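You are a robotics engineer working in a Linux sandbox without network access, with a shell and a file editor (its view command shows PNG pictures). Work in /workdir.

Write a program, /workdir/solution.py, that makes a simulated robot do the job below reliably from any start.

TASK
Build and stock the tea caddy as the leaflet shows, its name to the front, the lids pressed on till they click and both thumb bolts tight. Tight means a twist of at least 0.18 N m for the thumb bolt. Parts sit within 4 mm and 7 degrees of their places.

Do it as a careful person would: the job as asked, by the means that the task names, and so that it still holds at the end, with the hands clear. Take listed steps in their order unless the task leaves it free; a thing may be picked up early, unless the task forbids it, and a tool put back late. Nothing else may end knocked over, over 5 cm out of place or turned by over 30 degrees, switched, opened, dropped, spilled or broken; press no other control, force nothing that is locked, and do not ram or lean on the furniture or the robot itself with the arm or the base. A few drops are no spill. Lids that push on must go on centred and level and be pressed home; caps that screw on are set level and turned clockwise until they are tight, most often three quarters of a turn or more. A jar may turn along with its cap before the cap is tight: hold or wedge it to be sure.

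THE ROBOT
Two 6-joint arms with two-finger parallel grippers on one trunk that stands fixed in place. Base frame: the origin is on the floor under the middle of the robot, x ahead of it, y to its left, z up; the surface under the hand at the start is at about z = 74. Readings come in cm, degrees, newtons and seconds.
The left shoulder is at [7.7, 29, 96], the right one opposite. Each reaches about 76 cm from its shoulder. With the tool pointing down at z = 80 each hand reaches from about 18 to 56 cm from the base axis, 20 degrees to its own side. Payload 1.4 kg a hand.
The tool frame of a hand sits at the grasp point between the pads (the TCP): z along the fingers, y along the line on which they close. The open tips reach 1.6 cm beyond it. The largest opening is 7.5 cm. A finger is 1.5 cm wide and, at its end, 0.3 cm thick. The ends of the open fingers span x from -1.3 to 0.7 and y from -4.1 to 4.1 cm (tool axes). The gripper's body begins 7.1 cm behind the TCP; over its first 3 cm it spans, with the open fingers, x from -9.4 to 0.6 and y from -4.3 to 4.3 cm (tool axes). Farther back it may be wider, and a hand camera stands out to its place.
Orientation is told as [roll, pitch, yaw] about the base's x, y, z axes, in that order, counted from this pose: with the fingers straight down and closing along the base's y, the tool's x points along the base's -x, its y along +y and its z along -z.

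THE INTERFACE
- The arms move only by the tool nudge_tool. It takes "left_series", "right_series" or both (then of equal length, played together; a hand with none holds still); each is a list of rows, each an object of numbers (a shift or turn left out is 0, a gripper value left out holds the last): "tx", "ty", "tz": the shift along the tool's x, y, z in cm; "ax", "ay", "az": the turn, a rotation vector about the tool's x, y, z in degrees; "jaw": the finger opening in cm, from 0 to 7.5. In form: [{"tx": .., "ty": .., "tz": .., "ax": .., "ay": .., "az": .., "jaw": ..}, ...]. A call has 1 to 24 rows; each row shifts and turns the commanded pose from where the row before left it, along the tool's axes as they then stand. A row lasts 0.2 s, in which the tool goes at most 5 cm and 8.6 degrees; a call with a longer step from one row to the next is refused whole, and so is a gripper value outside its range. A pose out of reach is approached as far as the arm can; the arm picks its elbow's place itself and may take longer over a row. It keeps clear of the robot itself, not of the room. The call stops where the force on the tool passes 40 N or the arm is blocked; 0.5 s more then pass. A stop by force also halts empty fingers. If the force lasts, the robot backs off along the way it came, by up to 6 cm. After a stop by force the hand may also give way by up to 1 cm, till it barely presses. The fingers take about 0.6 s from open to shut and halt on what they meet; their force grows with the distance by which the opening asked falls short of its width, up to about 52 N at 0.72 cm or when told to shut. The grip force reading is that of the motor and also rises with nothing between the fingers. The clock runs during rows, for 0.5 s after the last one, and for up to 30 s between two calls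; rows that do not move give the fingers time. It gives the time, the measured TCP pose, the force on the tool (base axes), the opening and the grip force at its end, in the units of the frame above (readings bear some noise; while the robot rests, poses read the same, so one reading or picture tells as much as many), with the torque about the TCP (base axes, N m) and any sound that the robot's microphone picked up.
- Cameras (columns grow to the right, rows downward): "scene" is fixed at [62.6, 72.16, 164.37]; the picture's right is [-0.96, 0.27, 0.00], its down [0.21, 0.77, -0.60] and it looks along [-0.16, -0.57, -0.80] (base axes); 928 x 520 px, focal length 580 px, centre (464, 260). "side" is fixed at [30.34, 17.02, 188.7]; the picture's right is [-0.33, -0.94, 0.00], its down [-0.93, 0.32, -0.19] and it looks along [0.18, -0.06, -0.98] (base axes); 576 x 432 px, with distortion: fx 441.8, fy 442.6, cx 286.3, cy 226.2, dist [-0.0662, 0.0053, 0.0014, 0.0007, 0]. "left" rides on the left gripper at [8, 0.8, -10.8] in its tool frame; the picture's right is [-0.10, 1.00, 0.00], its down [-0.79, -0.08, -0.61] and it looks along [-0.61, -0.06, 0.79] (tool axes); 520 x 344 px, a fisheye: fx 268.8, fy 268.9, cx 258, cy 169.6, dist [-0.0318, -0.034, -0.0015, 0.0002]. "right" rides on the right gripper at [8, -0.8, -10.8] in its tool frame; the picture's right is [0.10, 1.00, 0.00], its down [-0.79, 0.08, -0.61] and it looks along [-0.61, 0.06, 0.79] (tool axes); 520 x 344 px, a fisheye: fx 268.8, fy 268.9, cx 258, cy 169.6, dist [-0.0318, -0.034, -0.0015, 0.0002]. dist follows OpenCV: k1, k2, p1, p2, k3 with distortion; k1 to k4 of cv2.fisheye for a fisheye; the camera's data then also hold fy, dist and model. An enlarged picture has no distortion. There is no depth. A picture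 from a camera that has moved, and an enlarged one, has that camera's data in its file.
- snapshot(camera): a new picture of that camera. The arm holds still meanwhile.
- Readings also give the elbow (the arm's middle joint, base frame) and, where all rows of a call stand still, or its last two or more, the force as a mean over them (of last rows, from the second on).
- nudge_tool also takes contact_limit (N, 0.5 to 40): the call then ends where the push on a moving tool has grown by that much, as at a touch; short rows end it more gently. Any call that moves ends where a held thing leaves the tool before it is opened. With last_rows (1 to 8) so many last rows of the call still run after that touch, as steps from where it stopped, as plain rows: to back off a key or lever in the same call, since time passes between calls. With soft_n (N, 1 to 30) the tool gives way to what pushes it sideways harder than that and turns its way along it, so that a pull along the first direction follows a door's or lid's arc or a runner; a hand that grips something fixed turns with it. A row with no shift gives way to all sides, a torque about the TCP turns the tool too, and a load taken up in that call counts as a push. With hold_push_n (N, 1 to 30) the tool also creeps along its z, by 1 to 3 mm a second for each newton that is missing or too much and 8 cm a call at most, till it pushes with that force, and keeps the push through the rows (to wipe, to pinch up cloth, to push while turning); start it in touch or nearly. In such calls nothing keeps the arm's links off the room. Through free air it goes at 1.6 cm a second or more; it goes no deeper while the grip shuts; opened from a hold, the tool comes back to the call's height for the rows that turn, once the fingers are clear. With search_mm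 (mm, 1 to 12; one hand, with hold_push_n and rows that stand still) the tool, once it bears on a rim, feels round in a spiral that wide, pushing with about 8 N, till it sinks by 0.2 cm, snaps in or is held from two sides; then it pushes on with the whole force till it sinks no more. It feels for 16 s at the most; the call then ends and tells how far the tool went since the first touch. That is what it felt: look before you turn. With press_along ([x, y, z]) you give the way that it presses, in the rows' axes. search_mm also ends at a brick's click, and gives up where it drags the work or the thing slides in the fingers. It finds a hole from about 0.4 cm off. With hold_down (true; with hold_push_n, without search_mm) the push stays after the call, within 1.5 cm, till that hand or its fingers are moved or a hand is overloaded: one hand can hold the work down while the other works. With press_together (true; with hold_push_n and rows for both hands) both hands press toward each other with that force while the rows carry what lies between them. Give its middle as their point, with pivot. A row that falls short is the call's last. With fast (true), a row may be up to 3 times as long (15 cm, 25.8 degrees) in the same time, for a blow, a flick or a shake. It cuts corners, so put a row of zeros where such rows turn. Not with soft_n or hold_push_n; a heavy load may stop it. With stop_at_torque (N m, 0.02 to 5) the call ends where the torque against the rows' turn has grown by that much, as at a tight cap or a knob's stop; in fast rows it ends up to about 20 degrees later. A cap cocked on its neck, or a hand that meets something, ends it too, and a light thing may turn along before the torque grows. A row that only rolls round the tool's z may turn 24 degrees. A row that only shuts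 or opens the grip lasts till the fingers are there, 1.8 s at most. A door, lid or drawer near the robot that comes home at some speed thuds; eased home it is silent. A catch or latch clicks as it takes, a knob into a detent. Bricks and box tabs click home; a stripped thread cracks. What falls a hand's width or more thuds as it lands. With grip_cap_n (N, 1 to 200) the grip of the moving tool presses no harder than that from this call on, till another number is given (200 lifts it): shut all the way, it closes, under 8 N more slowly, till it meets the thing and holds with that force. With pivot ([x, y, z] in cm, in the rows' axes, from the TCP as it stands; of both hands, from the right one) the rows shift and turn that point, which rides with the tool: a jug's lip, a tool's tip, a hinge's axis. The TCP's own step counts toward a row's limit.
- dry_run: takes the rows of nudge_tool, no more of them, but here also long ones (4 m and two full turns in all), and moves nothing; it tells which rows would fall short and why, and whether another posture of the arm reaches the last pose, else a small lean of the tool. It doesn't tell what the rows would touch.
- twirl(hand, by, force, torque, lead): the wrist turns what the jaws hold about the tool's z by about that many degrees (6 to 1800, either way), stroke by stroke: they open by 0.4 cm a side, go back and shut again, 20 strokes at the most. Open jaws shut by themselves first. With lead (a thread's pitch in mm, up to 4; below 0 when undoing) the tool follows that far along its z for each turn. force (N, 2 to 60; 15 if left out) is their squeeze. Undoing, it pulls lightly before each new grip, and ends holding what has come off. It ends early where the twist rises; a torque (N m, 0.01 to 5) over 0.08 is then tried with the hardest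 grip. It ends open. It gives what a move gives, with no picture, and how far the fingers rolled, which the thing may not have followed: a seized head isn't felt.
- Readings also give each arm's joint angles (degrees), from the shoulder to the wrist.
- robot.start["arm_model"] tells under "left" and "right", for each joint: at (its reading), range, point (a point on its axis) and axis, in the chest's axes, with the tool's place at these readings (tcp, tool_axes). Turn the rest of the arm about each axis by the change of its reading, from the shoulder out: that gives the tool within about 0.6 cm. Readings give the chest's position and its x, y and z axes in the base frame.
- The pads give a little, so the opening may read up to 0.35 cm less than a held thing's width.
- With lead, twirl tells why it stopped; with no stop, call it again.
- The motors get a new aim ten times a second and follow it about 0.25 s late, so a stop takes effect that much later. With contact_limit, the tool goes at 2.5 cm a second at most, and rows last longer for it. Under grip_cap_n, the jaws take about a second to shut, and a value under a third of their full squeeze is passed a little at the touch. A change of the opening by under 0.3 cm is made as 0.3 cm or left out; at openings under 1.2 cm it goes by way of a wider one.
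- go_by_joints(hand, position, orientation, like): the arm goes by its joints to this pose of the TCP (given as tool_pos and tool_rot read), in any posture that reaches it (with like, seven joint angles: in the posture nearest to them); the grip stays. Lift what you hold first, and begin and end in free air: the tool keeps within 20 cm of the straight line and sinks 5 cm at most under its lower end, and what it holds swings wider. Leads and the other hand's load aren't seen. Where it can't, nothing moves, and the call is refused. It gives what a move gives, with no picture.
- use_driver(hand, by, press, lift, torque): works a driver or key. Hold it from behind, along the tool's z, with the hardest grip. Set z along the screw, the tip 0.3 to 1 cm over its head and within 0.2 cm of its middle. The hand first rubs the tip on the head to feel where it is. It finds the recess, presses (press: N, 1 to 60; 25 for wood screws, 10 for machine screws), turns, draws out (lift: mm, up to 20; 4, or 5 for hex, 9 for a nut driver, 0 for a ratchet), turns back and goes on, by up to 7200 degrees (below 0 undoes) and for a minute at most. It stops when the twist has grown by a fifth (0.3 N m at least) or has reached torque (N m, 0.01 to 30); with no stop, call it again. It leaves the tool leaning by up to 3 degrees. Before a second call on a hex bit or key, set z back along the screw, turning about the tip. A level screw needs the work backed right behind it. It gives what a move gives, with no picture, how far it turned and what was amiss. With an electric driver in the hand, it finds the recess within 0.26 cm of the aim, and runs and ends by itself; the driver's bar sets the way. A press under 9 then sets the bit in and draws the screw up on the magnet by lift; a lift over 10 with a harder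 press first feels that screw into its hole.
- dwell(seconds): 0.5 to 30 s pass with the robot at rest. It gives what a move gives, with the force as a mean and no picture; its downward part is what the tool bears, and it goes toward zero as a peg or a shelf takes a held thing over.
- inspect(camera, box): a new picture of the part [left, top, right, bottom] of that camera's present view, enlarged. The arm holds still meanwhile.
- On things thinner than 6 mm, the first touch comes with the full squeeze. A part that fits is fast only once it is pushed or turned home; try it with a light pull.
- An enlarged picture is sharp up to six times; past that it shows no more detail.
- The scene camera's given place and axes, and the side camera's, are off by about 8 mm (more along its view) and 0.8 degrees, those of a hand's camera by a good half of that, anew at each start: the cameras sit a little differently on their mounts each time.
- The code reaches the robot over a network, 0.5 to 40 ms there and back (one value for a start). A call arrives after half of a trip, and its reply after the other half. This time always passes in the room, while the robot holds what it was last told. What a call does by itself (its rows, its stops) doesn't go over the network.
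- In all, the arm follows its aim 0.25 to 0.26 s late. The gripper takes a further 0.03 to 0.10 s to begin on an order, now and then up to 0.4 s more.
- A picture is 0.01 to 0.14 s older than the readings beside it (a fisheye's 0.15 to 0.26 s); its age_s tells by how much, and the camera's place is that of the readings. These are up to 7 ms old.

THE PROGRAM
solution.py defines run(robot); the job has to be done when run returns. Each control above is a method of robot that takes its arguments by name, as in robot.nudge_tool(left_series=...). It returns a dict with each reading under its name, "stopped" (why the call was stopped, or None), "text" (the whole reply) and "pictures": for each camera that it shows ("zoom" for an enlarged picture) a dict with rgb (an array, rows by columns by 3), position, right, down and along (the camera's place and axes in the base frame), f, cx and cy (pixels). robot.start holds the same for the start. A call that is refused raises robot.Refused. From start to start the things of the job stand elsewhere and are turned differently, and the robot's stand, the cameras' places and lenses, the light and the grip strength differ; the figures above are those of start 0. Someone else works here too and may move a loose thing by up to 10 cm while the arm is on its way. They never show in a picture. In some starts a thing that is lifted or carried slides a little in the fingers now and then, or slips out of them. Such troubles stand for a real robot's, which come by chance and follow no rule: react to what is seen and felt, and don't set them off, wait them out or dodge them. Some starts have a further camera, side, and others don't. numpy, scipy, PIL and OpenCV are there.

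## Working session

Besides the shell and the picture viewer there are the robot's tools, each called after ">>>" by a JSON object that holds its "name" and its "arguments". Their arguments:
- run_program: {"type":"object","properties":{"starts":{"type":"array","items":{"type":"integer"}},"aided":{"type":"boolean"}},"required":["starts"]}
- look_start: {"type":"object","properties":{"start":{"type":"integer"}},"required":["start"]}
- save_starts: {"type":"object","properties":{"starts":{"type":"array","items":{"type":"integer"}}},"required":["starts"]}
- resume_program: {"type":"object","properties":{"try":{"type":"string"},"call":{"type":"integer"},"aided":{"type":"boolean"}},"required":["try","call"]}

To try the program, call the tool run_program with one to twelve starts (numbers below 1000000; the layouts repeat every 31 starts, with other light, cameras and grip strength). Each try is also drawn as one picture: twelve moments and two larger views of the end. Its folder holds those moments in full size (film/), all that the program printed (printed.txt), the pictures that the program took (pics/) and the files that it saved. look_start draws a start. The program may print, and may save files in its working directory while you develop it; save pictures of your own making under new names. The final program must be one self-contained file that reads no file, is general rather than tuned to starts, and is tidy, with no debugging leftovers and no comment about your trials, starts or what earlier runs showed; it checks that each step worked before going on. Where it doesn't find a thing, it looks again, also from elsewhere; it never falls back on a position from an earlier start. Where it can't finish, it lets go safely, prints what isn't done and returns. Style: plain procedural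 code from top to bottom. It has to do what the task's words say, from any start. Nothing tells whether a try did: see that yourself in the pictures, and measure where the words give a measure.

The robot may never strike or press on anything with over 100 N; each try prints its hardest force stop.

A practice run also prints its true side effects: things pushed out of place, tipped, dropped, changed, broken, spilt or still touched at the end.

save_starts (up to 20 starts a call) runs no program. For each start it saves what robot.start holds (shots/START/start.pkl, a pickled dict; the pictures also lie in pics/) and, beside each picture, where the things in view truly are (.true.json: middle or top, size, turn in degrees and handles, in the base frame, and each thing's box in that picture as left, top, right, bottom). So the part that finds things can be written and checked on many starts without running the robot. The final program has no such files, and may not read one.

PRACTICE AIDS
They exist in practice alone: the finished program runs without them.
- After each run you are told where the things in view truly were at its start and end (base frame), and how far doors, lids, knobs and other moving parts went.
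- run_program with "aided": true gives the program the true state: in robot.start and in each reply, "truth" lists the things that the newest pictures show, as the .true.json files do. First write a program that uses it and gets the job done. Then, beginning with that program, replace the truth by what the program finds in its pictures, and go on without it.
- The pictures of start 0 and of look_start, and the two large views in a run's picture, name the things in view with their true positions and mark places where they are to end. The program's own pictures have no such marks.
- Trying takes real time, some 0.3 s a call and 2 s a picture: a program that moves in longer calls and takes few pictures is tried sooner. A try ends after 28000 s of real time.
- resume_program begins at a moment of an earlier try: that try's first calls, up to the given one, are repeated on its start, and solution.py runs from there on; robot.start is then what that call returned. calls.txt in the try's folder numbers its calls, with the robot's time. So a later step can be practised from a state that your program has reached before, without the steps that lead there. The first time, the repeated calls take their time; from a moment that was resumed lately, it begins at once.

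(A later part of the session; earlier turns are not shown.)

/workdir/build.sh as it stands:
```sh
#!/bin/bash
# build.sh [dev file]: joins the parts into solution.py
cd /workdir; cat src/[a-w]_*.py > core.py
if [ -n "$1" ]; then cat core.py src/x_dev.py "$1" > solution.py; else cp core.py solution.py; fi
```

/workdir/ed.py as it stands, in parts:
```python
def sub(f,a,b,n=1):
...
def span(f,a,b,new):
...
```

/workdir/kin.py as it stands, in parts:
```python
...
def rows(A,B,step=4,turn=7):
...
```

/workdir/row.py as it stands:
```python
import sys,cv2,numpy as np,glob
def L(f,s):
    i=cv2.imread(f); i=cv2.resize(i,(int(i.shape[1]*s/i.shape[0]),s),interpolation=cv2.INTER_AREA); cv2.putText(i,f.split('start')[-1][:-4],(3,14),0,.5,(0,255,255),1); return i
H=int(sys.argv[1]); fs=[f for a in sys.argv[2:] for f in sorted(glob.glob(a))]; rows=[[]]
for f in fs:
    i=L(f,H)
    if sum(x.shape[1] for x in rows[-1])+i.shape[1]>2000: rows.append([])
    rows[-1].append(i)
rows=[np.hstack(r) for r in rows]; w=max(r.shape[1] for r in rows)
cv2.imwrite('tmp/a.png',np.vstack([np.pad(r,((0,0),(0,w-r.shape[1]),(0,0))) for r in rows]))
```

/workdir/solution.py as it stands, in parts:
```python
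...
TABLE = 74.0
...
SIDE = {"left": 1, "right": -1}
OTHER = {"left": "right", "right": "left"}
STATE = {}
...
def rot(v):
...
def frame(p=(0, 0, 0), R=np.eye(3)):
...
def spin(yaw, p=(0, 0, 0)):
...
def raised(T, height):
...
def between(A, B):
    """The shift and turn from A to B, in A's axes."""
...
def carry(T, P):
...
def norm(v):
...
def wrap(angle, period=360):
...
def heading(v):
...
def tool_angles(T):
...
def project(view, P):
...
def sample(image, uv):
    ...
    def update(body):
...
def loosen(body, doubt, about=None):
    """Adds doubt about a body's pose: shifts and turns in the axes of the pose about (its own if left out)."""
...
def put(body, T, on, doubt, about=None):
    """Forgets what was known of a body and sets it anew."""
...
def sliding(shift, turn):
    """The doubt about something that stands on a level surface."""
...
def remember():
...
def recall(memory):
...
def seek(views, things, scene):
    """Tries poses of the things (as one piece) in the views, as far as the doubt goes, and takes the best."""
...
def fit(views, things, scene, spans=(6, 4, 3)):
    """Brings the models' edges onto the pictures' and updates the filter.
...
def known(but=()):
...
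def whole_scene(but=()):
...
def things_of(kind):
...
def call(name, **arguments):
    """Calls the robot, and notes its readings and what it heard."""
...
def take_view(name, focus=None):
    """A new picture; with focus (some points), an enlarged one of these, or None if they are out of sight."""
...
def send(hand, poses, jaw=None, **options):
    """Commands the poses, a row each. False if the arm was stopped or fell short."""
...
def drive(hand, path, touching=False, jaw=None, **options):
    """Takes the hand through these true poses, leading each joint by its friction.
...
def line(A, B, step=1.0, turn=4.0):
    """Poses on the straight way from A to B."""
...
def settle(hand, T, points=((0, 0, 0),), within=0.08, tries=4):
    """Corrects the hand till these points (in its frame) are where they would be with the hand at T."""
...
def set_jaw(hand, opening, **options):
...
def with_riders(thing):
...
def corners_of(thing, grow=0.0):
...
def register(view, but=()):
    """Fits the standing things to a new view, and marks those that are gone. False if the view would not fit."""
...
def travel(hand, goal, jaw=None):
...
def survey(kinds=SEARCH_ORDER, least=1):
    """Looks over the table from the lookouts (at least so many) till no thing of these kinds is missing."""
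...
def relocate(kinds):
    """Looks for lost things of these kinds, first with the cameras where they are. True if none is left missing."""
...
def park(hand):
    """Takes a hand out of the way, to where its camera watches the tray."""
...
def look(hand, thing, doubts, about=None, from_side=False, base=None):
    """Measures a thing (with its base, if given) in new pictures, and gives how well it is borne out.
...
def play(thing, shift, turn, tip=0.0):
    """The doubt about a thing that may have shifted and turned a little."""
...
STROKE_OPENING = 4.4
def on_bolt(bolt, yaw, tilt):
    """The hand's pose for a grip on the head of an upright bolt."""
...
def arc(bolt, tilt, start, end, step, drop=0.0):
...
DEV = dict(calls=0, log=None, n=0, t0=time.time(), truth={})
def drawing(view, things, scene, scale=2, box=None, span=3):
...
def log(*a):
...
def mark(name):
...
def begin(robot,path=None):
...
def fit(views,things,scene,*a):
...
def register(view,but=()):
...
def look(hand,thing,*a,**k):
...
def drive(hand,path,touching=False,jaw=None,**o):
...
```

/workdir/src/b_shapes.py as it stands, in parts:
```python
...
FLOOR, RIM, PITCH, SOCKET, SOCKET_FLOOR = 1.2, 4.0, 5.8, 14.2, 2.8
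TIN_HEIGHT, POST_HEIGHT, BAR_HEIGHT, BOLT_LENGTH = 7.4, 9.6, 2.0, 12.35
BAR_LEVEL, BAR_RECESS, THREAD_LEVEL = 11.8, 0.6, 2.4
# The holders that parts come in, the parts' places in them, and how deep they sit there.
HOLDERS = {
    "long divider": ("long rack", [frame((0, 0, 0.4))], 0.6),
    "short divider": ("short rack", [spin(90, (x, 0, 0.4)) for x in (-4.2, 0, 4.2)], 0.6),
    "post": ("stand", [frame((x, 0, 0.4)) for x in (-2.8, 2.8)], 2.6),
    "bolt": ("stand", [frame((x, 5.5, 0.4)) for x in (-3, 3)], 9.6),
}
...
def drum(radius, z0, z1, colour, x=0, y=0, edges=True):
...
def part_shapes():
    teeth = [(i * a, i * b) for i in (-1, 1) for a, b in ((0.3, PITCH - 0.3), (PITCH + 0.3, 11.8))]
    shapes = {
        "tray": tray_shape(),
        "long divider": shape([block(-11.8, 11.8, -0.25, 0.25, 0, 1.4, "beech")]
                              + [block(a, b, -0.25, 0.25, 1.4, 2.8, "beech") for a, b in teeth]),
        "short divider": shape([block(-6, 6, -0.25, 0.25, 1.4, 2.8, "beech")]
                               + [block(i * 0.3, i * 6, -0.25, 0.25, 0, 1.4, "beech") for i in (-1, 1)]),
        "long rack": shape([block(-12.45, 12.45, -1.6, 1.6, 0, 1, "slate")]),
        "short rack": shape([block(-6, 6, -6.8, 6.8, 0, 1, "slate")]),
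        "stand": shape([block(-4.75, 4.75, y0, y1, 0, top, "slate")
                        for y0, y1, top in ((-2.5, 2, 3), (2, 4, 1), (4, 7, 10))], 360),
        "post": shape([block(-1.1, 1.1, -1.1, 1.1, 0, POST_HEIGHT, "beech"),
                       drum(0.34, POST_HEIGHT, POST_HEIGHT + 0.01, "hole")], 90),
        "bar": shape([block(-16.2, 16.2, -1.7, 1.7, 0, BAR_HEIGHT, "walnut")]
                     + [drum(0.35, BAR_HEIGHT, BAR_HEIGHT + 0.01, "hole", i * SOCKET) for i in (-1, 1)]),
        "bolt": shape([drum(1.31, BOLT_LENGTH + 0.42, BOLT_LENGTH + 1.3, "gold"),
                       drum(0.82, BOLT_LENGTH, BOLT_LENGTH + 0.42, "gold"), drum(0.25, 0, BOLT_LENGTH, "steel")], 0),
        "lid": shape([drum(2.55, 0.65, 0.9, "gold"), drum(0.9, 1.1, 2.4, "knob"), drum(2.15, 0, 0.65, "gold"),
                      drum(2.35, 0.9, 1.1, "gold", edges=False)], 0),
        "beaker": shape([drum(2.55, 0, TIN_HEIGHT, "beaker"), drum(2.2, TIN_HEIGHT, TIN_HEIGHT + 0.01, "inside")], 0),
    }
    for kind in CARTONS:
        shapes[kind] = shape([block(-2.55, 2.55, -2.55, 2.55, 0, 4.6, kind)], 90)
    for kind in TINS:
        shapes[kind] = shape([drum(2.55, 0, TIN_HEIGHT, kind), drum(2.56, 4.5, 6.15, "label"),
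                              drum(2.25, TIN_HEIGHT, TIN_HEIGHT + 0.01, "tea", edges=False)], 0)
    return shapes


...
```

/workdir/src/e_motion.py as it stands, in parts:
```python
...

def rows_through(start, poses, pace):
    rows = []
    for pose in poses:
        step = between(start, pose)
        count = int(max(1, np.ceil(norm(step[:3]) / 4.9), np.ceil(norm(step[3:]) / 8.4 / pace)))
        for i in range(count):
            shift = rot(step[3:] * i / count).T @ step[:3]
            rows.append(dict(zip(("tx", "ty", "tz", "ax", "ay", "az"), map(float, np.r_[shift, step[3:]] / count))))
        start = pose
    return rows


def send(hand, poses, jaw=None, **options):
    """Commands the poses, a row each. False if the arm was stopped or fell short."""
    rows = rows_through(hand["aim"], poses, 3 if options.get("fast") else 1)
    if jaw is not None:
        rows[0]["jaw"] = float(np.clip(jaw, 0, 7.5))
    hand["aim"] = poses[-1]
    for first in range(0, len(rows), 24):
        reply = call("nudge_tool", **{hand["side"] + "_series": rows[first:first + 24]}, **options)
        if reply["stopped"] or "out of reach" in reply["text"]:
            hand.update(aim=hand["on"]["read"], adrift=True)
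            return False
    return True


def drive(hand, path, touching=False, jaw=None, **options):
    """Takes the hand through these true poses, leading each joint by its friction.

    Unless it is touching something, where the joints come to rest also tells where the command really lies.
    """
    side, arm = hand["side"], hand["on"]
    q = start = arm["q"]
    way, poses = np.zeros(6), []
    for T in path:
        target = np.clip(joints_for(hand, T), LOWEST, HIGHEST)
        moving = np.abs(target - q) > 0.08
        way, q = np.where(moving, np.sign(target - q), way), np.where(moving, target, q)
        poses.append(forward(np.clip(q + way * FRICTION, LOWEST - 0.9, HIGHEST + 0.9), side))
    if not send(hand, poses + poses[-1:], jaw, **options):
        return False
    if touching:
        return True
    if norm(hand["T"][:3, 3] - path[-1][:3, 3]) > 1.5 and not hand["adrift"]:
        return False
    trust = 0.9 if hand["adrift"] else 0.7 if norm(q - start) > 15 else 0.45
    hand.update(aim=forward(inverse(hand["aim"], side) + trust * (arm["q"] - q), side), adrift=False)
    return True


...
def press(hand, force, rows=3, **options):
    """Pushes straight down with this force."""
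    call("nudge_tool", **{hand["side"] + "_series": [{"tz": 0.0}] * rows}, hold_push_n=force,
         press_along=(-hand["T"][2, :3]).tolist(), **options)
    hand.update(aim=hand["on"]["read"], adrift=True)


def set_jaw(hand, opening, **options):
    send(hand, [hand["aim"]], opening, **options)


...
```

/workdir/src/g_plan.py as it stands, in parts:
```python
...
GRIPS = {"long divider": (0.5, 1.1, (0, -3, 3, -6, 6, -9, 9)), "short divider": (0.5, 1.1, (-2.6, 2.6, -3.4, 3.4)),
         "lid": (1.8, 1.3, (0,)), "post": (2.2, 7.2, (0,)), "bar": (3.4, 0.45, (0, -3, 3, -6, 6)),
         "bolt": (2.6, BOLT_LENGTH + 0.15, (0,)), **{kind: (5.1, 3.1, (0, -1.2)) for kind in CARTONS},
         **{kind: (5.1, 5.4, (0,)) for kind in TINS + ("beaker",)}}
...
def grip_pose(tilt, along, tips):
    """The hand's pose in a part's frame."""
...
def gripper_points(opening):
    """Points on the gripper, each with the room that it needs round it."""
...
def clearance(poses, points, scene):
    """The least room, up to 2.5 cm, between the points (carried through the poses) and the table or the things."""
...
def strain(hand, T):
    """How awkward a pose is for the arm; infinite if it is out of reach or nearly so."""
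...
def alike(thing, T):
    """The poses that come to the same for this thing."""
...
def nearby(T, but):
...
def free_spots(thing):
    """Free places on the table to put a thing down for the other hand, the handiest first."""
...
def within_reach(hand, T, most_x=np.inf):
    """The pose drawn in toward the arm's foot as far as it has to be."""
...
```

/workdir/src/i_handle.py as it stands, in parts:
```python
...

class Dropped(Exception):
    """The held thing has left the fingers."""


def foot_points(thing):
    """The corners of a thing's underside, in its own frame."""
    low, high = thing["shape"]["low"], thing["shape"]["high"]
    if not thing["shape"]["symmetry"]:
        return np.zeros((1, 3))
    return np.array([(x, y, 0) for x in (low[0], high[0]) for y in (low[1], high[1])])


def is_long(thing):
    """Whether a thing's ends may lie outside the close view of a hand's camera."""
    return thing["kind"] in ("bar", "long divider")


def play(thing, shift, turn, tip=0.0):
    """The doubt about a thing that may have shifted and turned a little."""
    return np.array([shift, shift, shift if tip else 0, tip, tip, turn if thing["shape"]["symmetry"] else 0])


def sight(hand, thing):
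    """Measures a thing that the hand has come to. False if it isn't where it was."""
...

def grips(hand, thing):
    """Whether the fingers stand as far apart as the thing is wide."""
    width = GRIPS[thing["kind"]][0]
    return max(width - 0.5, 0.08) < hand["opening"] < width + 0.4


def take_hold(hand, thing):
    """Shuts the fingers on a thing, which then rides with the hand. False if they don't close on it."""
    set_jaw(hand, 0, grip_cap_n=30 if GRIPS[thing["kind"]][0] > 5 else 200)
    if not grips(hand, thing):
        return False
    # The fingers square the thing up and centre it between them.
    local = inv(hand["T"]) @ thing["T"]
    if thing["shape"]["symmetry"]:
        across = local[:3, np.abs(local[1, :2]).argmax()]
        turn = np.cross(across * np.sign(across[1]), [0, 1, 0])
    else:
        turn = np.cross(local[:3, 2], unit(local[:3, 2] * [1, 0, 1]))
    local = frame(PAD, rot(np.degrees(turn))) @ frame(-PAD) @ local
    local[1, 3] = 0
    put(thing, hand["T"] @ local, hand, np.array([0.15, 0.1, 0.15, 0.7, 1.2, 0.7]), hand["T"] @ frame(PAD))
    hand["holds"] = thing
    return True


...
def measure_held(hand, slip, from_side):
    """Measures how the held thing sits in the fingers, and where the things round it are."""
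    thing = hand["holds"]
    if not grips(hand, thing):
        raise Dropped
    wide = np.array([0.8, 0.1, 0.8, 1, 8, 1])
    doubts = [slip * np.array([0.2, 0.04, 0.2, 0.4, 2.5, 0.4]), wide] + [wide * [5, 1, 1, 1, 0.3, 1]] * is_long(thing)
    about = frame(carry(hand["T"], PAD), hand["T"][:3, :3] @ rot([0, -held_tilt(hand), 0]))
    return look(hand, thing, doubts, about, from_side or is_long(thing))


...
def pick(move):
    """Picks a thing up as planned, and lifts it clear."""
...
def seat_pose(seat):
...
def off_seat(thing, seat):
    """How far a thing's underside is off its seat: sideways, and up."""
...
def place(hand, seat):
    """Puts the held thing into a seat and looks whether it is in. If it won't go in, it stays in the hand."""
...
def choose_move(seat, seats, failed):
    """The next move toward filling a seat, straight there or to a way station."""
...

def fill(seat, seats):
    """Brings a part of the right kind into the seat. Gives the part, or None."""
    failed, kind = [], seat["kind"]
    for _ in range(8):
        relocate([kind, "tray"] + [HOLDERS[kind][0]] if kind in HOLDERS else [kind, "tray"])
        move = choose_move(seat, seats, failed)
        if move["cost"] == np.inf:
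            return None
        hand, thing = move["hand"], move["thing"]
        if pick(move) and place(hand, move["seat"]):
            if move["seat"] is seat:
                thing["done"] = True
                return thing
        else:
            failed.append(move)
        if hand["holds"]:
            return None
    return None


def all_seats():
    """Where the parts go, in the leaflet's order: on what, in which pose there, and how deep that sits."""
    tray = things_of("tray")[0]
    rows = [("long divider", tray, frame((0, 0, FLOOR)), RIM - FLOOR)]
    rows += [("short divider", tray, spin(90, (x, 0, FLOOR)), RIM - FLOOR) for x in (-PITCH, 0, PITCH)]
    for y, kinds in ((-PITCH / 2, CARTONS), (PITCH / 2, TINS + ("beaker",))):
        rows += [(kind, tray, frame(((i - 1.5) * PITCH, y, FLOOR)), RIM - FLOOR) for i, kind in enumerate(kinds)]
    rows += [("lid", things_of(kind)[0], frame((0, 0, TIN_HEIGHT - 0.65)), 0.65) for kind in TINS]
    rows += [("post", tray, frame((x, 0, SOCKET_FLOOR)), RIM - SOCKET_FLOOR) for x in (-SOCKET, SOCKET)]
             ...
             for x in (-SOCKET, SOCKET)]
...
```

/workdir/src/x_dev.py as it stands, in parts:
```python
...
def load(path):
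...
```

View /workdir/tmp/a.png

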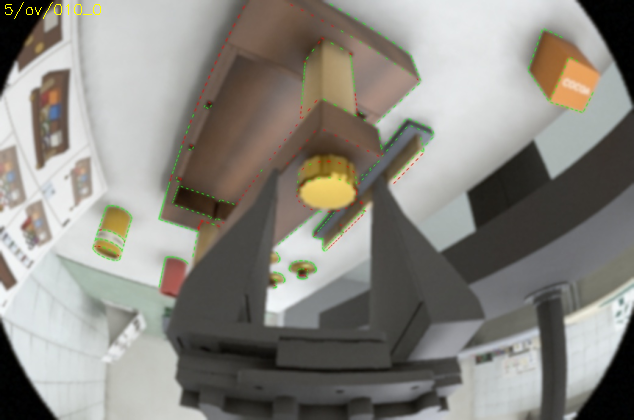

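```bash
cd /workdir; cat > e6.py <<'EOF'
def run(robot):
    r=begin(robot,'/workdir/runs/022_start5/state_stop2.pkl'); STATE['heard']=''
    tray=things_of('tray')[0]; b=[t for t in things_of('bolt') if t['done']][0]
    h=STATE['hands']['right']; side='right'; tilt=20
    set_jaw(h,STROKE_OPENING); drive(h,arc(b,tilt,108,50,8)); settle(h,on_bolt(b,50,tilt)); set_jaw(h,0,grip_cap_n=200)
    def trayyaw():
        v=take_view('left',corners_of(tray)); m=remember(); 
        register(v,with_riders(tray)); loosen(tray,play(tray,1,8)); g=[t for t in with_riders(tray) if t['known']]; seek([v],g,whole_scene()); fit([v],g,whole_scene()); out=np.r_[tray['T'][:2,3],heading(tray['T'][:,0])]; recall(m); return out
    A=h['aim']; c=b['T'][:3,3]
    for k in (0,1,2,3,4,5,6,7,8,10,12,14,16,20,24,20,16,12):
        T=spin(-k,c)@frame(-c)@A; send(h,[T,T,T]); rep=STATE['reply']
        print(k,'%.1f'%tool_angles(h['T'])[0],rep[side+'_ft_torque'],rep[side+'_ft_force'],rep[side+'_gripper_force'],trayyaw() if k%4==0 else '',STATE['heard'])
    h.update(aim=h['on']['read'],adrift=True); set_jaw(h,7.5); drive(h,line(h['T'],raised(h['T'],4)))
    for yaw,tl,up in ((20,75,2),(60,60,1)):
        travel(h,frame(rot([0,0,yaw])@[-5,0,0])@raised(on_bolt(b,yaw,tl),up))
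        v=take_view('right'); register(v,[b]); v=take_view('right',carry(b['T'],[(x,y,z) for x in (-2,2) for y in (-2,2) for z in (11,14)]))
        register(v,[b]); cv2.imwrite('z%d.png'%yaw,drawing(v,known(),whole_scene(),1))
    mark('end')
EOF
./build.sh e6.py; python3 -m py_compile solution.py && echo ok
```

```text
ok
```

>>> {"name": "resume_program", "arguments": {"try": "022_start5", "call": 290}}

```text
start 5: the program ran to its end; ended at 499 s after 40 calls; force stops 0; side effects: none; picture: runs/023_start5/film.png
truly, at the start (base frame, cm): tea caddy middle [44.1, 2.8, 76.0], turned -95.0 degrees; long divider middle [29.3, 5.4, 75.8], turned -86.0 degrees; short divider middle [50.1, -18.8, 75.8], turned -78.0 degrees; short divider middle [50.9, -22.9, 75.8], turned -78.0 degrees; short divider middle [51.8, -27.0, 75.8], turned -78.0 degrees; sugar carton middle [38.7, -42.8, 76.3], turned -36.0 degrees; coffee carton middle [25.0, -36.0, 76.3], turned -139.0 degrees; creamer carton middle [37.1, -33.9, 76.3], turned 174.0 degrees; cocoa carton middle [24.4, -22.2, 76.3], turned -154.0 degrees; black tea tin middle [43.0, 24.7, 77.7], turned -18.0 degrees; green tea tin middle [41.2, 36.0, 77.7], turned 72.0 degrees; camomile tin middle [60.7, 29.0, 77.7], turned 53.0 degrees; spoon beaker middle [48.9, 44.4, 77.7], turned 177.0 degrees; handle post middle [54.7, -34.4, 79.2], turned -96.0 degrees; handle post middle [54.2, -40.0, 79.2], turned -96.0 degrees; handle bar middle [22.7, 3.7, 75.0], turned -89.0 degrees
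truly, at the end (base frame, cm): tea caddy middle [44.0, 2.7, 76.0], turned -96.0 degrees; long divider middle [29.3, 5.4, 75.8], turned -86.0 degrees; short divider middle [50.1, -18.8, 75.8], turned -78.0 degrees; short divider middle [50.9, -22.9, 75.8], turned -78.0 degrees; short divider middle [51.8, -27.0, 75.8], turned -78.0 degrees; sugar carton middle [38.7, -42.8, 76.3], turned -36.0 degrees; coffee carton middle [25.0, -36.0, 76.3], turned -139.0 degrees; creamer carton middle [37.1, -33.9, 76.3], turned 174.0 degrees; cocoa carton middle [24.4, -22.2, 76.3], turned -154.0 degrees; black tea tin middle [43.0, 24.7, 77.7], turned -18.0 degrees; green tea tin middle [41.2, 36.0, 77.7], turned 72.0 degrees; camomile tin middle [60.7, 29.0, 77.7], turned 53.0 degrees; spoon beaker middle [48.9, 44.4, 77.7], turned 177.0 degrees; handle post middle [45.4, 16.9, 81.6], turned -6.0 degrees; handle post middle [42.6, -11.4, 81.6], turned -96.0 degrees; handle bar middle [44.0, 2.7, 86.8], turned -96.0 degrees
0 49.9 [0.08, -0.05, 0.02] [-2.1, -1.6, -0.5] 50.6 [43.4   3.23 84.58] 
1 49.8 [0.05, -0.05, 0.12] [-2.1, -1.3, -0.1] 51.0  
2 49.0 [0.03, 0.11, 0.2] [-0.8, -1.3, 0.2] 50.6  
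3 48.4 [0.03, 0.01, 0.21] [-1.6, -1.3, 0.2] 51.0  
4 47.3 [0.01, 0.01, 0.28] [0.3, -1.2, 0.8] 50.8 [43.39  3.23 84.54] 
5 46.7 [-0.04, -0.02, 0.24] [-1.3, 0.2, -0.2] 51.3  
6 45.5 [-0.04, -0.01, 0.25] [0.9, -0.9, 0.9] 50.5  
7 44.9 [-0.04, -0.04, 0.29] [0.1, -1.7, 1.6] 50.8  
8 44.0 [-0.03, 0.03, 0.31] [1.0, -0.5, 2.5] 51.1 [43.39  3.24 84.56] 
10 42.5 [-0.02, -0.05, 0.35] [0.9, -1.1, 1.7] 51.0  
12 40.7 [-0.12, -0.12, 0.43] [0.8, 0.4, 1.7] 51.3 [43.4   3.23 84.57] 
14 38.9 [0.12, 0.04, 0.57] [1.4, -1.7, 2.5] 51.2  
16 37.0 [-0.06, -0.05, 0.47] [-0.2, -0.3, 2.8] 50.5 [43.39  3.24 84.54] 
20 33.4 [-0.15, -0.03, 0.56] [2.2, -0.1, 1.2] 50.7 [43.4   3.23 84.54] 
24 29.6 [-0.18, -0.01, 0.57] [0.3, -0.2, 1.4] 50.5 [43.39  3.24 84.53] 
20 29.5 [0.0, -0.01, -0.02] [0.4, 0.0, 1.0] 50.8 [43.39  3.25 84.51] 
16 31.8 [0.05, 0.05, -0.22] [-1.0, 0.3, 0.6] 51.0 [43.4   3.24 84.52] 
12 35.1 [0.13, 0.08, -0.34] [-2.2, -0.8, -0.1] 51.1 [43.39  3.24 84.51]
```

```bash
cd /workdir; python3 row.py 500 'runs/023_start5/z*.png'; cp tmp/a.png tmp/b.png; cat > e6.py <<'EOF'
def run(robot):
    r=begin(robot,'/workdir/runs/022_start5/state_stop2.pkl'); STATE['heard']=''
    tray=things_of('tray')[0]; b=[t for t in things_of('bolt') if t['done']][0]
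    h=STATE['hands']['right']; side='right'; tilt=20
    set_jaw(h,STROKE_OPENING); drive(h,arc(b,tilt,108,80,8)); settle(h,on_bolt(b,80,tilt)); set_jaw(h,0,grip_cap_n=200)
    def trayyaw():
        v=take_view('left',corners_of(tray)); m=remember(); 
        register(v,with_riders(tray)); loosen(tray,play(tray,1,8)); g=[t for t in with_riders(tray) if t['known']]; seek([v],g,whole_scene()); fit([v],g,whole_scene()); out=np.r_[tray['T'][:2,3],heading(tray['T'][:,0])]; recall(m); return out
    A=h['aim']; c=b['T'][:3,3]
    for n,k in enumerate((0,6,6,6,6,12,12,12,18,18,24,24,30,30,36,42,48,48,48,54,60,66,72)):
        T=spin(-k,c)@frame(-c)@A; send(h,[T,T,T]); rep=STATE['reply']
        print(k,'%.1f'%tool_angles(h['T'])[0],rep[side+'_ft_torque'][2],rep[side+'_opening'],trayyaw() if n%4==0 else '',STATE['heard'])
        v=take_view('right',carry(b['T'],[(x,y,z) for x in (-1,1) for y in (-1,1) for z in (13,14)])); cv2.imwrite('h%02d.png'%n,drawing(v,[],[],1))
EOF
./build.sh e6.py; python3 -m py_compile solution.py && echo ok
```

```text
ok
```

>>> {"name": "resume_program", "arguments": {"try": "022_start5", "call": 290}}

```text
start 5: the program ran to its end; ended at 490 s after 56 calls; force stops 0; side effects: caddy bolt is still touched; picture: runs/024_start5/film.png
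truly, at the start (base frame, cm): tea caddy middle [44.1, 2.8, 76.0], turned -95.0 degrees; long divider middle [29.3, 5.4, 75.8], turned -86.0 degrees; short divider middle [50.1, -18.8, 75.8], turned -78.0 degrees; short divider middle [50.9, -22.9, 75.8], turned -78.0 degrees; short divider middle [51.8, -27.0, 75.8], turned -78.0 degrees; sugar carton middle [38.7, -42.8, 76.3], turned -36.0 degrees; coffee carton middle [25.0, -36.0, 76.3], turned -139.0 degrees; creamer carton middle [37.1, -33.9, 76.3], turned 174.0 degrees; cocoa carton middle [24.4, -22.2, 76.3], turned -154.0 degrees; black tea tin middle [43.0, 24.7, 77.7], turned -18.0 degrees; green tea tin middle [41.2, 36.0, 77.7], turned 72.0 degrees; camomile tin middle [60.7, 29.0, 77.7], turned 53.0 degrees; spoon beaker middle [48.9, 44.4, 77.7], turned 177.0 degrees; handle post middle [54.7, -34.4, 79.2], turned -96.0 degrees; handle post middle [54.2, -40.0, 79.2], turned -96.0 degrees; handle bar middle [22.7, 3.7, 75.0], turned -89.0 degrees
truly, at the end (base frame, cm): tea caddy middle [43.8, 2.8, 76.0], turned -97.0 degrees; long divider middle [29.3, 5.4, 75.8], turned -86.0 degrees; short divider middle [50.1, -18.8, 75.8], turned -78.0 degrees; short divider middle [50.9, -22.9, 75.8], turned -78.0 degrees; short divider middle [51.8, -27.0, 75.8], turned -78.0 degrees; sugar carton middle [38.7, -42.8, 76.3], turned -36.0 degrees; coffee carton middle [25.0, -36.0, 76.3], turned -139.0 degrees; creamer carton middle [37.1, -33.9, 76.3], turned 174.0 degrees; cocoa carton middle [24.4, -22.2, 76.3], turned -154.0 degrees; black tea tin middle [43.0, 24.7, 77.7], turned -18.0 degrees; green tea tin middle [41.2, 36.0, 77.7], turned 72.0 degrees; camomile tin middle [60.7, 29.0, 77.7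], turned 53.0 degrees; spoon beaker middle [48.9, 44.4, 77.7], turned 177.0 degrees; handle post middle [45.5, 16.9, 81.6], turned -7.0 degrees; handle post middle [42.2, -11.3, 81.6], turned -97.0 degrees; handle bar middle [43.8, 2.7, 86.8], turned -97.0 degrees
0 80.3 -0.01 2.58 [43.39  3.24 84.55] 
6 76.1 0.34 2.58  
6 75.8 0.25 2.58  
6 75.6 0.21 2.58  
6 75.5 0.16 2.58 [43.4   3.23 84.55] 
12 69.7 0.19 2.56  
12 69.6 0.19 2.56  
12 69.5 0.14 2.56  
18 64.5 0.36 2.53 [43.4   3.23 84.55] 
18 64.1 0.23 2.53  
24 59.3 0.45 2.55  
24 58.9 0.4 2.55  
30 53.8 0.51 2.56 [43.37  3.22 84.32] 
30 53.2 0.4 2.56  
36 47.1 0.46 2.58  
42 39.9 0.3 2.55  
48 34.2 0.31 2.53 [43.29  3.21 83.91] 
48 33.9 0.26 2.53  
48 33.8 0.3 2.53  
54 29.2 0.49 2.55  
60 22.9 0.42 2.56 [43.23  3.23 83.56] 
66 16.1 0.28 2.56  
72 10.0 0.31 2.55
```

View /workdir/tmp/b.png

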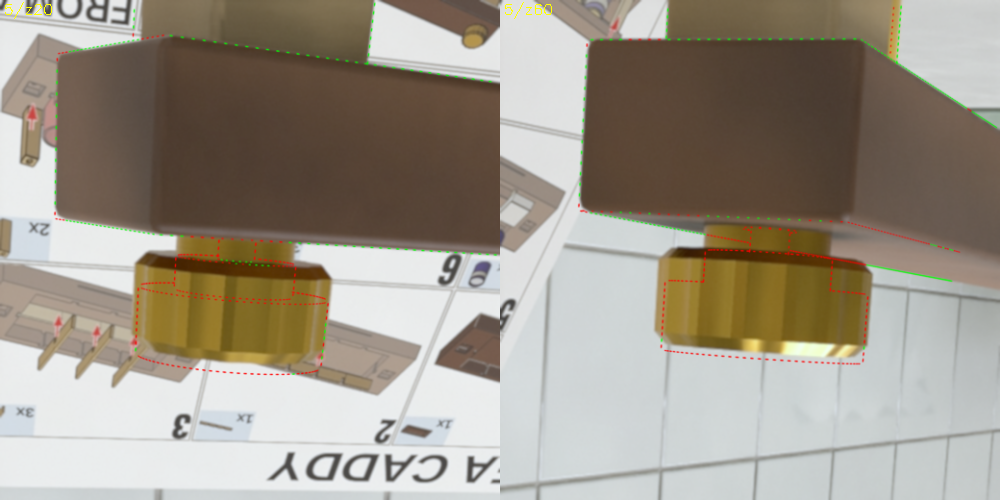

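```bash
cd /workdir; python3 - <<'EOF'
import cv2,numpy as np
ims=[cv2.resize(cv2.imread('runs/024_start5/h%02d.png'%n),(320,320)) for n in (0,1,5,8,10,12,14,15,16,19,20,22)]
cv2.imwrite('tmp/a.png',np.vstack([np.hstack(ims[i:i+4]) for i in (0,4,8)]))
EOF
```

```text
(no output)
```

View /workdir/tmp/a.png

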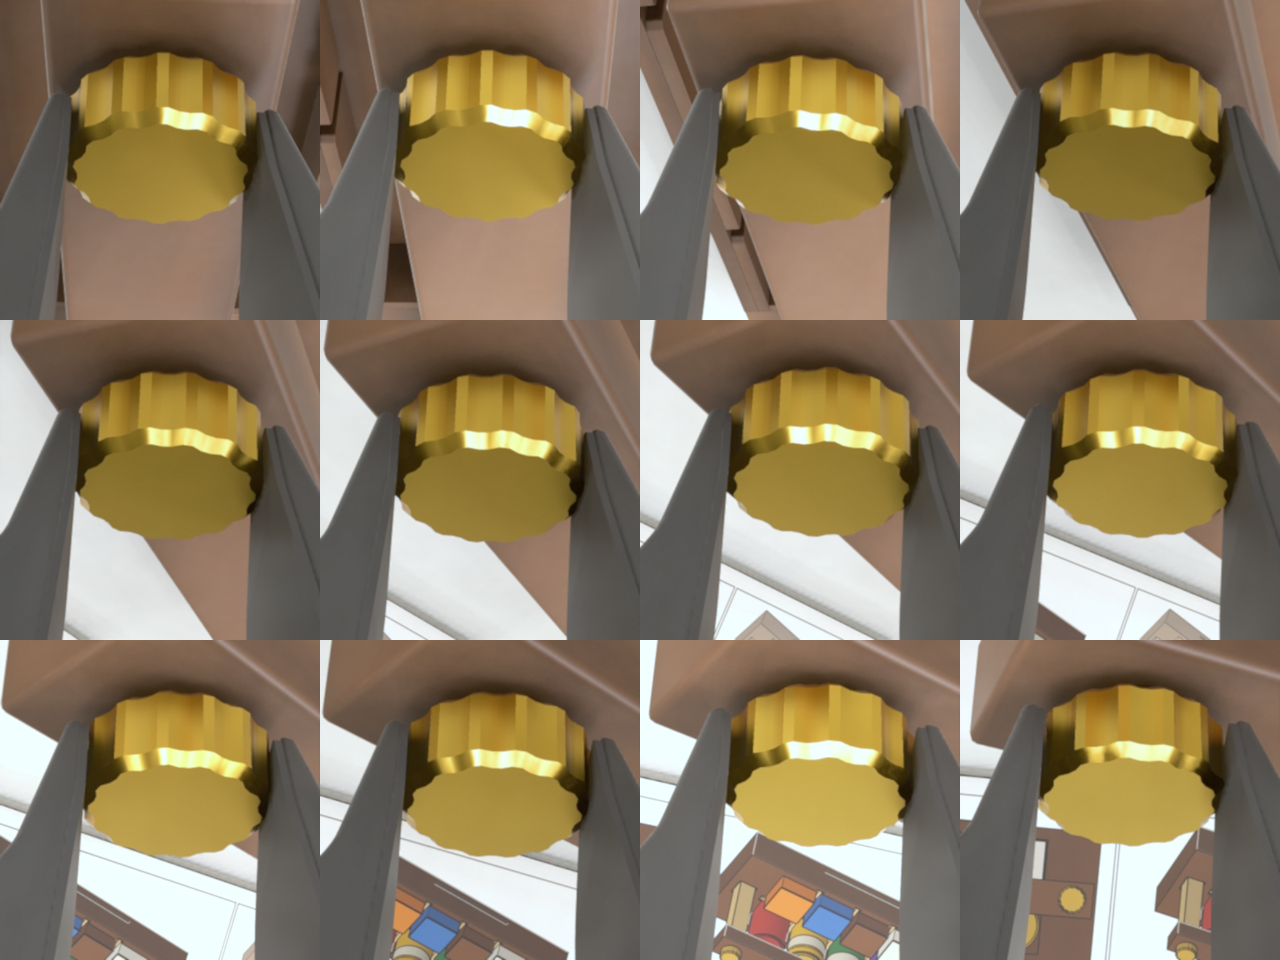

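```bash
cd /workdir; grep -h "left the tool" runs/*/log.txt | cut -c1-260 | head; grep -l "left the tool" runs/*/log.txt; ls runs | tr '\n' ' '; cat ed.py; python3 - <<'EOF'
import json,glob
for s in range(20):
    f=sorted(glob.glob(f'shots/{s}/pics/*scene*.true.json'))[0]
    L=json.load(open(f)); L=L.get('things',L) if isinstance(L,dict) else L
    t=[x for x in L if x['name']=='tea caddy']
    print(s,[(x['centre'],x['yaw']) for x in t])
EOF
```

```text
212/324   TEXT nudge_tool stopped in row 6 (right hand): the held thing left the tool; the commanded pose is now the measured one
runs/018_start6/log.txt
002_start0 003_start3 004_start1 004_start10 004_start13 004_start14 004_start3 004_start8 005_start0 006_start15 007_start15 008_start15 009_start15 010_start0 010_start1 010_start10 010_start13 010_start14 010_start18 010_start2 010_start3 010_start4 010_start5 010_start6 010_start8 011_start1 011_start4 011_start5 011_start6 012_start1 012_start5 013_start1 014_start1 014_start5 014_start6 015_start6 016_start1 016_start5 017_start6 018_start1 018_start5 018_start6 018_start8 019_start5 020_start5 021_start5 022_start5 023_start5 024_start5 def sub(f,a,b,n=1):
    s=open('/workdir/src/'+f).read(); assert s.count(a)>=1,(f,a); open('/workdir/src/'+f,'w').write(s.replace(a,b) if n==0 else s.replace(a,b,n))
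def span(f,a,b,new):
    s=open('/workdir/src/'+f).read(); i=s.index(a); j=s.index(b,i) if b else len(s); open('/workdir/src/'+f,'w').write(s[:i]+new+s[j:])
0 [([53.0, 10.3, 76.0], -88.0)]
1 [([46.4, 20.3, 76.0], -91.0)]
2 [([47.6, -0.2, 76.0], -95.0)]
3 [([49.5, -0.4, 76.0], 84.0)]
4 [([44.2, 17.1, 76.0], -90.0)]
5 [([44.1, 2.8, 76.0], -95.0)]
6 [([42.0, 3.3, 76.0], -90.0)]
7 [([41.7, 5.5, 76.0], -88.0)]
8 [([52.3, 4.5, 76.0], -90.0)]
9 [([46.3, 6.6, 76.0], -95.0)]
10 [([51.6, 18.3, 76.0], -92.0)]
11 [([47.6, 3.3, 76.0], -93.0)]
12 [([43.3, 6.0, 76.0], -89.0)]
13 [([54.5, 14.0, 76.0], -86.0)]
14 [([47.3, 13.1, 76.0], -85.0)]
15 [([42.3, -0.5, 76.0], -90.0)]
16 [([47.3, -2.1, 76.0], -89.0)]
17 [([43.5, 4.2, 76.0], -91.0)]
18 [([45.9, 11.2, 76.0], -88.0)]
19 [([48.0, 14.2, 76.0], -87.0)]
```

```bash
cd /workdir; ls shots/3/pics; python3 row.py 520 'shots/3/pics/*scene.png' 'shots/3/pics/*left.png'
```

```text
000_left.json
000_left.png
000_left.true.json
000_right.json
000_right.png
000_right.true.json
000_scene.json
000_scene.png
000_scene.true.json
000_side.json
000_side.png
000_side.true.json
```

View /workdir/tmp/a.png

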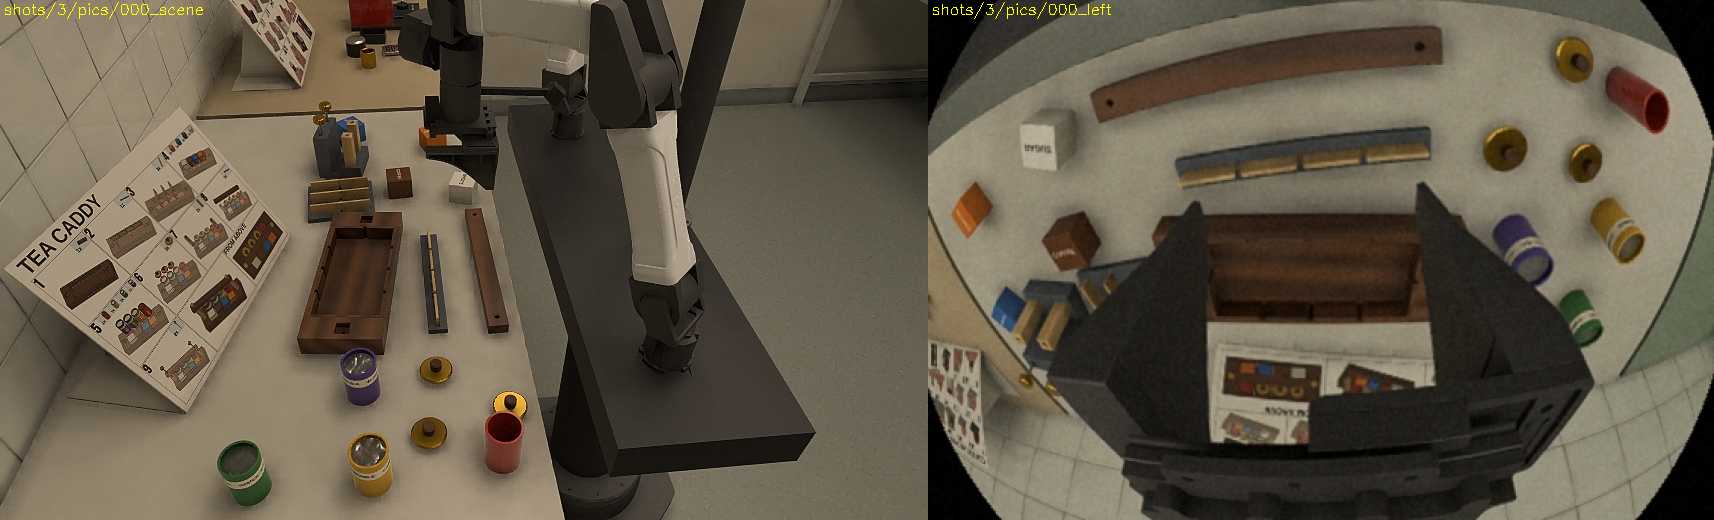

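```bash
cd /workdir; python3 - <<'EOF'
from ed import *
sub('b_shapes.py','7.4, 9.6, 2.0, 12.35','7.4, 9.6, 2.0, 12.15')
sub('b_shapes.py','11.8, 0.6, 2.4','11.8, 0.6, 2.3')
sub('b_shapes.py','''drum(1.31, BOLT_LENGTH + 0.42, BOLT_LENGTH + 1.3, "gold"),
                       drum(0.82, BOLT_LENGTH, BOLT_LENGTH + 0.42, "gold")''','''drum(1.28, BOLT_LENGTH + 0.4, BOLT_LENGTH + 1.43, "gold"),
                       drum(0.78, BOLT_LENGTH, BOLT_LENGTH + 0.4, "gold")''')
sub('g_plan.py','(2.6, BOLT_LENGTH + 0.15, (0,))','(2.6, BOLT_LENGTH + 0.2, (0,))')
# drops are noticed in every reply
sub('i_handle.py','''class Dropped(Exception):
    """The held thing has left the fingers."""


''','')
sub('i_handle.py','''    thing = hand["holds"]
    if not grips(hand, thing):
        raise Dropped
''','''    thing = hand["holds"]
''')
span('i_handle.py','def grips(hand, thing):','def take_hold','')
sub('e_motion.py','''def rows_through(''','''class Dropped(Exception):
    """The held thing has left the fingers."""


def grips(hand, thing):
    """Whether the fingers stand as far apart as the thing is wide."""
    width = GRIPS[thing["kind"]][0]
    return max(width - 0.5, 0.08) < hand["opening"] < width + 0.4


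def nudge(hand, rows, **options):
    """Plays rows on one hand. False if the arm was stopped or fell short."""
    reply = call("nudge_tool", **{hand["side"] + "_series": rows}, **options)
    stopped = reply["stopped"] or "out of reach" in reply["text"]
    if stopped or "hold_push_n" in options:
        hand.update(aim=hand["on"]["read"], adrift=True)
    if hand["holds"] and not grips(hand, hand["holds"]):
        raise Dropped
    return not stopped


def rows_through(''')
span('e_motion.py','    for first in range(0, len(rows), 24):','def drive','''    return all(nudge(hand, rows[first:first + 24], **options) for first in range(0, len(rows), 24))


''')
span('e_motion.py','''    call("nudge_tool", **{hand["side"] + "_series": [{"tz": 0.0}] * rows}''','def set_jaw','''    nudge(hand, [{"tz": 0.0}] * rows, hold_push_n=force, press_along=(-hand["T"][2, :3]).tolist(), **options)


''')
span('i_handle.py','def fill(seat, seats):','def all_seats','''def set_down(hand, origin):
    """Gets rid of a thing that would not go into its seat: back where it came from, or else onto the table."""
    thing = hand["holds"]
    for seat in [origin] + [dict(on=None, local=frame(spot), sunk=0) for spot in free_spots(thing)]:
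        if hand["holds"]:
            place(hand, seat)


def find_dropped(hand, seats):
    """Looks where a thing has got to that slipped out: into one of these seats, or onto the table."""
    thing, hand["holds"] = hand["holds"], None
    T = thing["T"]
    set_jaw(hand, 7.5)
    drive(hand, line(hand["T"], within_reach(hand, raised(hand["T"], 4))))
    for seat in seats:
        if norm((seat_pose(seat) - T)[:2, 3]) < 3:
            pose = min(alike(thing, seat_pose(seat)), key=lambda pose: norm(between(pose, T)[3:]))
            put(thing, pose, seat["on"], play(thing, 0.1, 1))
            thing["sunk"] = seat["sunk"]
            if look(hand, thing, [play(thing, 0.2, 2, 1.0)], None, True) > 0.5:
                return
    put(thing, spin(heading(T[:, 0]), (*T[:2, 3], TABLE)), None, sliding(3, 20))
    thing.update(sunk=0, lost=True)


def sits_in(thing, seat):
    """Whether a thing that has been put down is where the seat wants it."""
    return not thing["lost"] and thing["on"] is seat["on"] and any(
        max(off_seat(thing, dict(seat, local=local))) < 0.35 for local in alike(thing, seat["local"]))


def fill(seat, seats):
    """Brings a part of the right kind into the seat. False if that can't be done."""
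    failed, kind = [], seat["kind"]
    for _ in range(8):
        relocate([kind, "tray"] + [HOLDERS[kind][0]] if kind in HOLDERS else [kind, "tray"])
        move = choose_move(seat, seats, failed)
        if move["cost"] == np.inf:
            return False
        hand, thing = move["hand"], move["thing"]
        origin = dict(on=thing["on"], local=thing["local"], sunk=thing["sunk"])
        try:
            placed = pick(move) and place(hand, move["seat"])
            if hand["holds"]:
                set_down(hand, origin)
        except Dropped:
            find_dropped(hand, [origin, move["seat"]])
            placed = kind != "lid" and sits_in(thing, move["seat"])
        if placed and move["seat"] is seat:
            thing["done"] = True
            return True
        if hand["holds"]:
            return False
        failed += [] if placed else [move]
    return False


''')
EOF
cat > src/j_bolts.py <<'EOF'
# ---------------------------------------------------------------- tightening the bolts

BOLT_HOME = BAR_LEVEL + BAR_HEIGHT - BOLT_LENGTH
STROKE_OPENING = 4.6
TIGHT = 0.18


def on_bolt(seat, yaw, tilt):
    """The hand's pose for a grip on the head of the bolt in this seat; the pads cover all of its travel."""
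    return spin(yaw, seat_pose(seat)[:3, 3]) @ grip_pose(tilt, 0, BOLT_HOME - THREAD_LEVEL + BOLT_LENGTH + 0.5)


def plan_strokes(seat, bolt):
    """The hand, its tilt and the headings from and to which it can best turn a bolt; None if neither reaches."""
    best, points, scene = (np.inf, None), gripper_points(STROKE_OPENING), nearby(bolt["T"], [bolt])
    yaws = np.arange(120, -121, -10)
    for hand, tilt in itertools.product(STATE["hands"].values(), (20, 30, 40, 50)):
        poses = [on_bolt(seat, yaw, tilt) for yaw in yaws]
        costs = np.array([max(strain(hand, raised(T, rise)) for rise in (0, 3)) for T in poses])
        for k in np.flatnonzero(costs < np.inf):
            if clearance(poses[k:k + 1], points, scene) < 0:
                costs[k] = np.inf
        for first, count in itertools.product(range(len(yaws)), range(4, 19, 2)):
            if first + count < len(yaws):
                cost = costs[first:first + count + 1].max() + 25 / count + tilt / 60
                best = min(best, (cost, (hand, tilt, yaws[first], yaws[first + count])), key=lambda option: option[0])
    return best[1]


def arc(seat, tilt, start, end, step, drop=0.0):
    """Poses round a bolt's head from one heading to another, sinking by drop on the way."""
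    parts = np.linspace(0, 1, int(abs(end - start) / step) + 2)[1:]
    return [raised(on_bolt(seat, start + part * (end - start), tilt), -part * drop) for part in parts]


def grip_head(hand, seat, tilt, yaw):
    """Opens the fingers, goes back round the head to this heading, and grips it as hard as they can."""
    set_jaw(hand, STROKE_OPENING)
    drive(hand, arc(seat, tilt, yaw + wrap(tool_angles(hand["T"])[0] - yaw - 90) + 90, yaw, 16), fast=True)


def twists(hand, seat, tilt, start):
    """Turns the hand clockwise in short steps, and reads the twist against it after each."""
    readings = []
    for yaw in start - 8 * np.arange(5):
        drive(hand, arc(seat, tilt, yaw, yaw - 8, 9) * 2, True)
        readings.append(STATE["reply"][hand["side"] + "_ft_torque"][2])
    return np.array(readings)


def bolt_gap(hand, seat, bolt):
    """How far a bolt's collar stands above the bar."""
    tray = seat["on"]
    put(bolt, tray["T"] @ frame((seat["local"][0, 3], 0, BOLT_HOME + 0.25)), tray, np.array([0.03, 0.03, 0.3, 0, 0, 0]))
    look(hand, bolt, [play(tray, 0.2, 1), play(tray, 1, 5)], None, True, tray)
    return bolt["local"][2, 3] - BOLT_HOME


def run_down(seat, bolt, hand, tilt, start, end):
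    """Turns a bolt stroke by stroke till it is down and holds the twist. Gives the twist (N m), or 0."""
    for stroke in range(int(3600 / (start - end))):
        if stroke % 3 == 0 and not sight(hand, seat["on"]):
            break
        settle(hand, on_bolt(seat, start, tilt), within=0.15, tries=2 if stroke else 4)
        set_jaw(hand, 0, grip_cap_n=200)
        gripped = grips(hand, bolt)
        stopped = gripped and not drive(hand, arc(seat, tilt, start, end, 8, 0.15), True, stop_at_torque=0.2)
        turn_back(hand, seat, tilt, start)
        if not gripped:
            break
        if stopped and sight(hand, seat["on"]):
            # The joints' friction shows in the readings, so the same steps are first made with open fingers.
            idle = twists(hand, seat, tilt, start)
            turn_back(hand, seat, tilt, start)
            settle(hand, on_bolt(seat, start, tilt), within=0.15, tries=2)
            set_jaw(hand, 0)
            twist = np.sort(twists(hand, seat, tilt, start) - np.median(idle))[-2:].mean()
            turn_back(hand, seat, tilt, start)
            if twist > TIGHT:
                return twist
    return 0


def tighten(seat):
    """Screws the bolt in this seat tight. False if it isn't seen to be down and felt to be tight."""
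    bolt = min(things_of("bolt"), key=lambda bolt: norm((bolt["T"] - seat_pose(seat))[:3, 3]))
    for _ in range(3):
        plan = relocate(["tray"]) and plan_strokes(seat, bolt)
        if not plan:
            return False
        hand, tilt, start, _ = plan
        park(STATE["hands"][OTHER[hand["side"]]])
        if travel(hand, raised(on_bolt(seat, start, tilt), 3), STROKE_OPENING) and sight(hand, seat["on"]):
            twist = run_down(seat, bolt, *plan)
            gap = bolt_gap(hand, seat, bolt)
            drive(hand, line(hand["T"], raised(hand["T"], 3)))
            if twist > TIGHT and gap < 0.3:
                print(f"Bolt tight: {twist:.2f} N m.")
                return True
    return False


EOF
python3 - <<'EOF'
from ed import *
span('j_bolts.py','def grip_head','def twists','''def turn_back(hand, seat, tilt, start):
    """Opens the fingers and goes back round the bolt's head to where the strokes start."""
    set_jaw(hand, STROKE_OPENING)
    drive(hand, arc(seat, tilt, tool_angles(hand["T"])[0], start, 16), fast=True)


''')
EOF
cat > src/w_run.py <<'EOF'
# ---------------------------------------------------------------- the job

def name_strength(tray):
    """How much gold lettering the hands' cameras see on the tray's front face, and how much of that face they see."""
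    x, z = np.meshgrid(np.arange(-11, 11, 0.08), np.arange(0.5, 3.5, 0.08))
    face = carry(tray["T"], np.stack([x, 0 * x - 6.65, z], -1))
    for side in SIDE:
        view = take_view(side, face[::6, ::20].reshape(-1, 3))
        if view and register(view):
            face = carry(tray["T"], np.stack([x, 0 * x - 6.65, z], -1))
            cv2.imwrite("face_%s.png" % side, np.clip(sample(view["image"], project(view, face)) * 200, 0, 255)[::-1, :, ::-1])


EOF
cat > e2.py <<'EOF'
_fd=find_dropped
def find_dropped(hand,seats):
    t=hand['holds']; print('DROP',t['kind'],DEV['calls'],t['T'][:3,3],end='; '); log('DROP',t['kind'],t['T'][:3,3]); mark('drop%d'%DEV['calls']); _fd(hand,seats); log('after drop',t['lost'],t['T'][:3,3])
def run(robot):
    begin(robot); print('survey',survey(least=3),end='; '); tray=things_of('tray')[0]
    if tray['T'][1,0]>0: put(tray,tray['T']@spin(180),None,sliding(.3,.5))
    STATE['front']=min(corners_of(t)[:,0].min() for t in known())
    name_strength(tray)
    mark('survey'); seats=all_seats()
    for n in range(20):
        ok=fill(seats[n],seats); mark(n)
        if not ok: print('FAILED',n,seats[n]['kind'],end='; ')
        if any(h['holds'] for h in STATE['hands'].values()) or not ok and n in (0,15,16,17,18,19): return
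    for n in (18,19): print(tighten(seats[n]),end='; '); mark(n+2)
    for h in STATE['hands'].values(): park(h)
EOF
./build.sh e2.py; python3 -m pyflakes solution.py 2>/dev/null | head; python3 -m py_compile solution.py && echo ok
```

```text
ok
```

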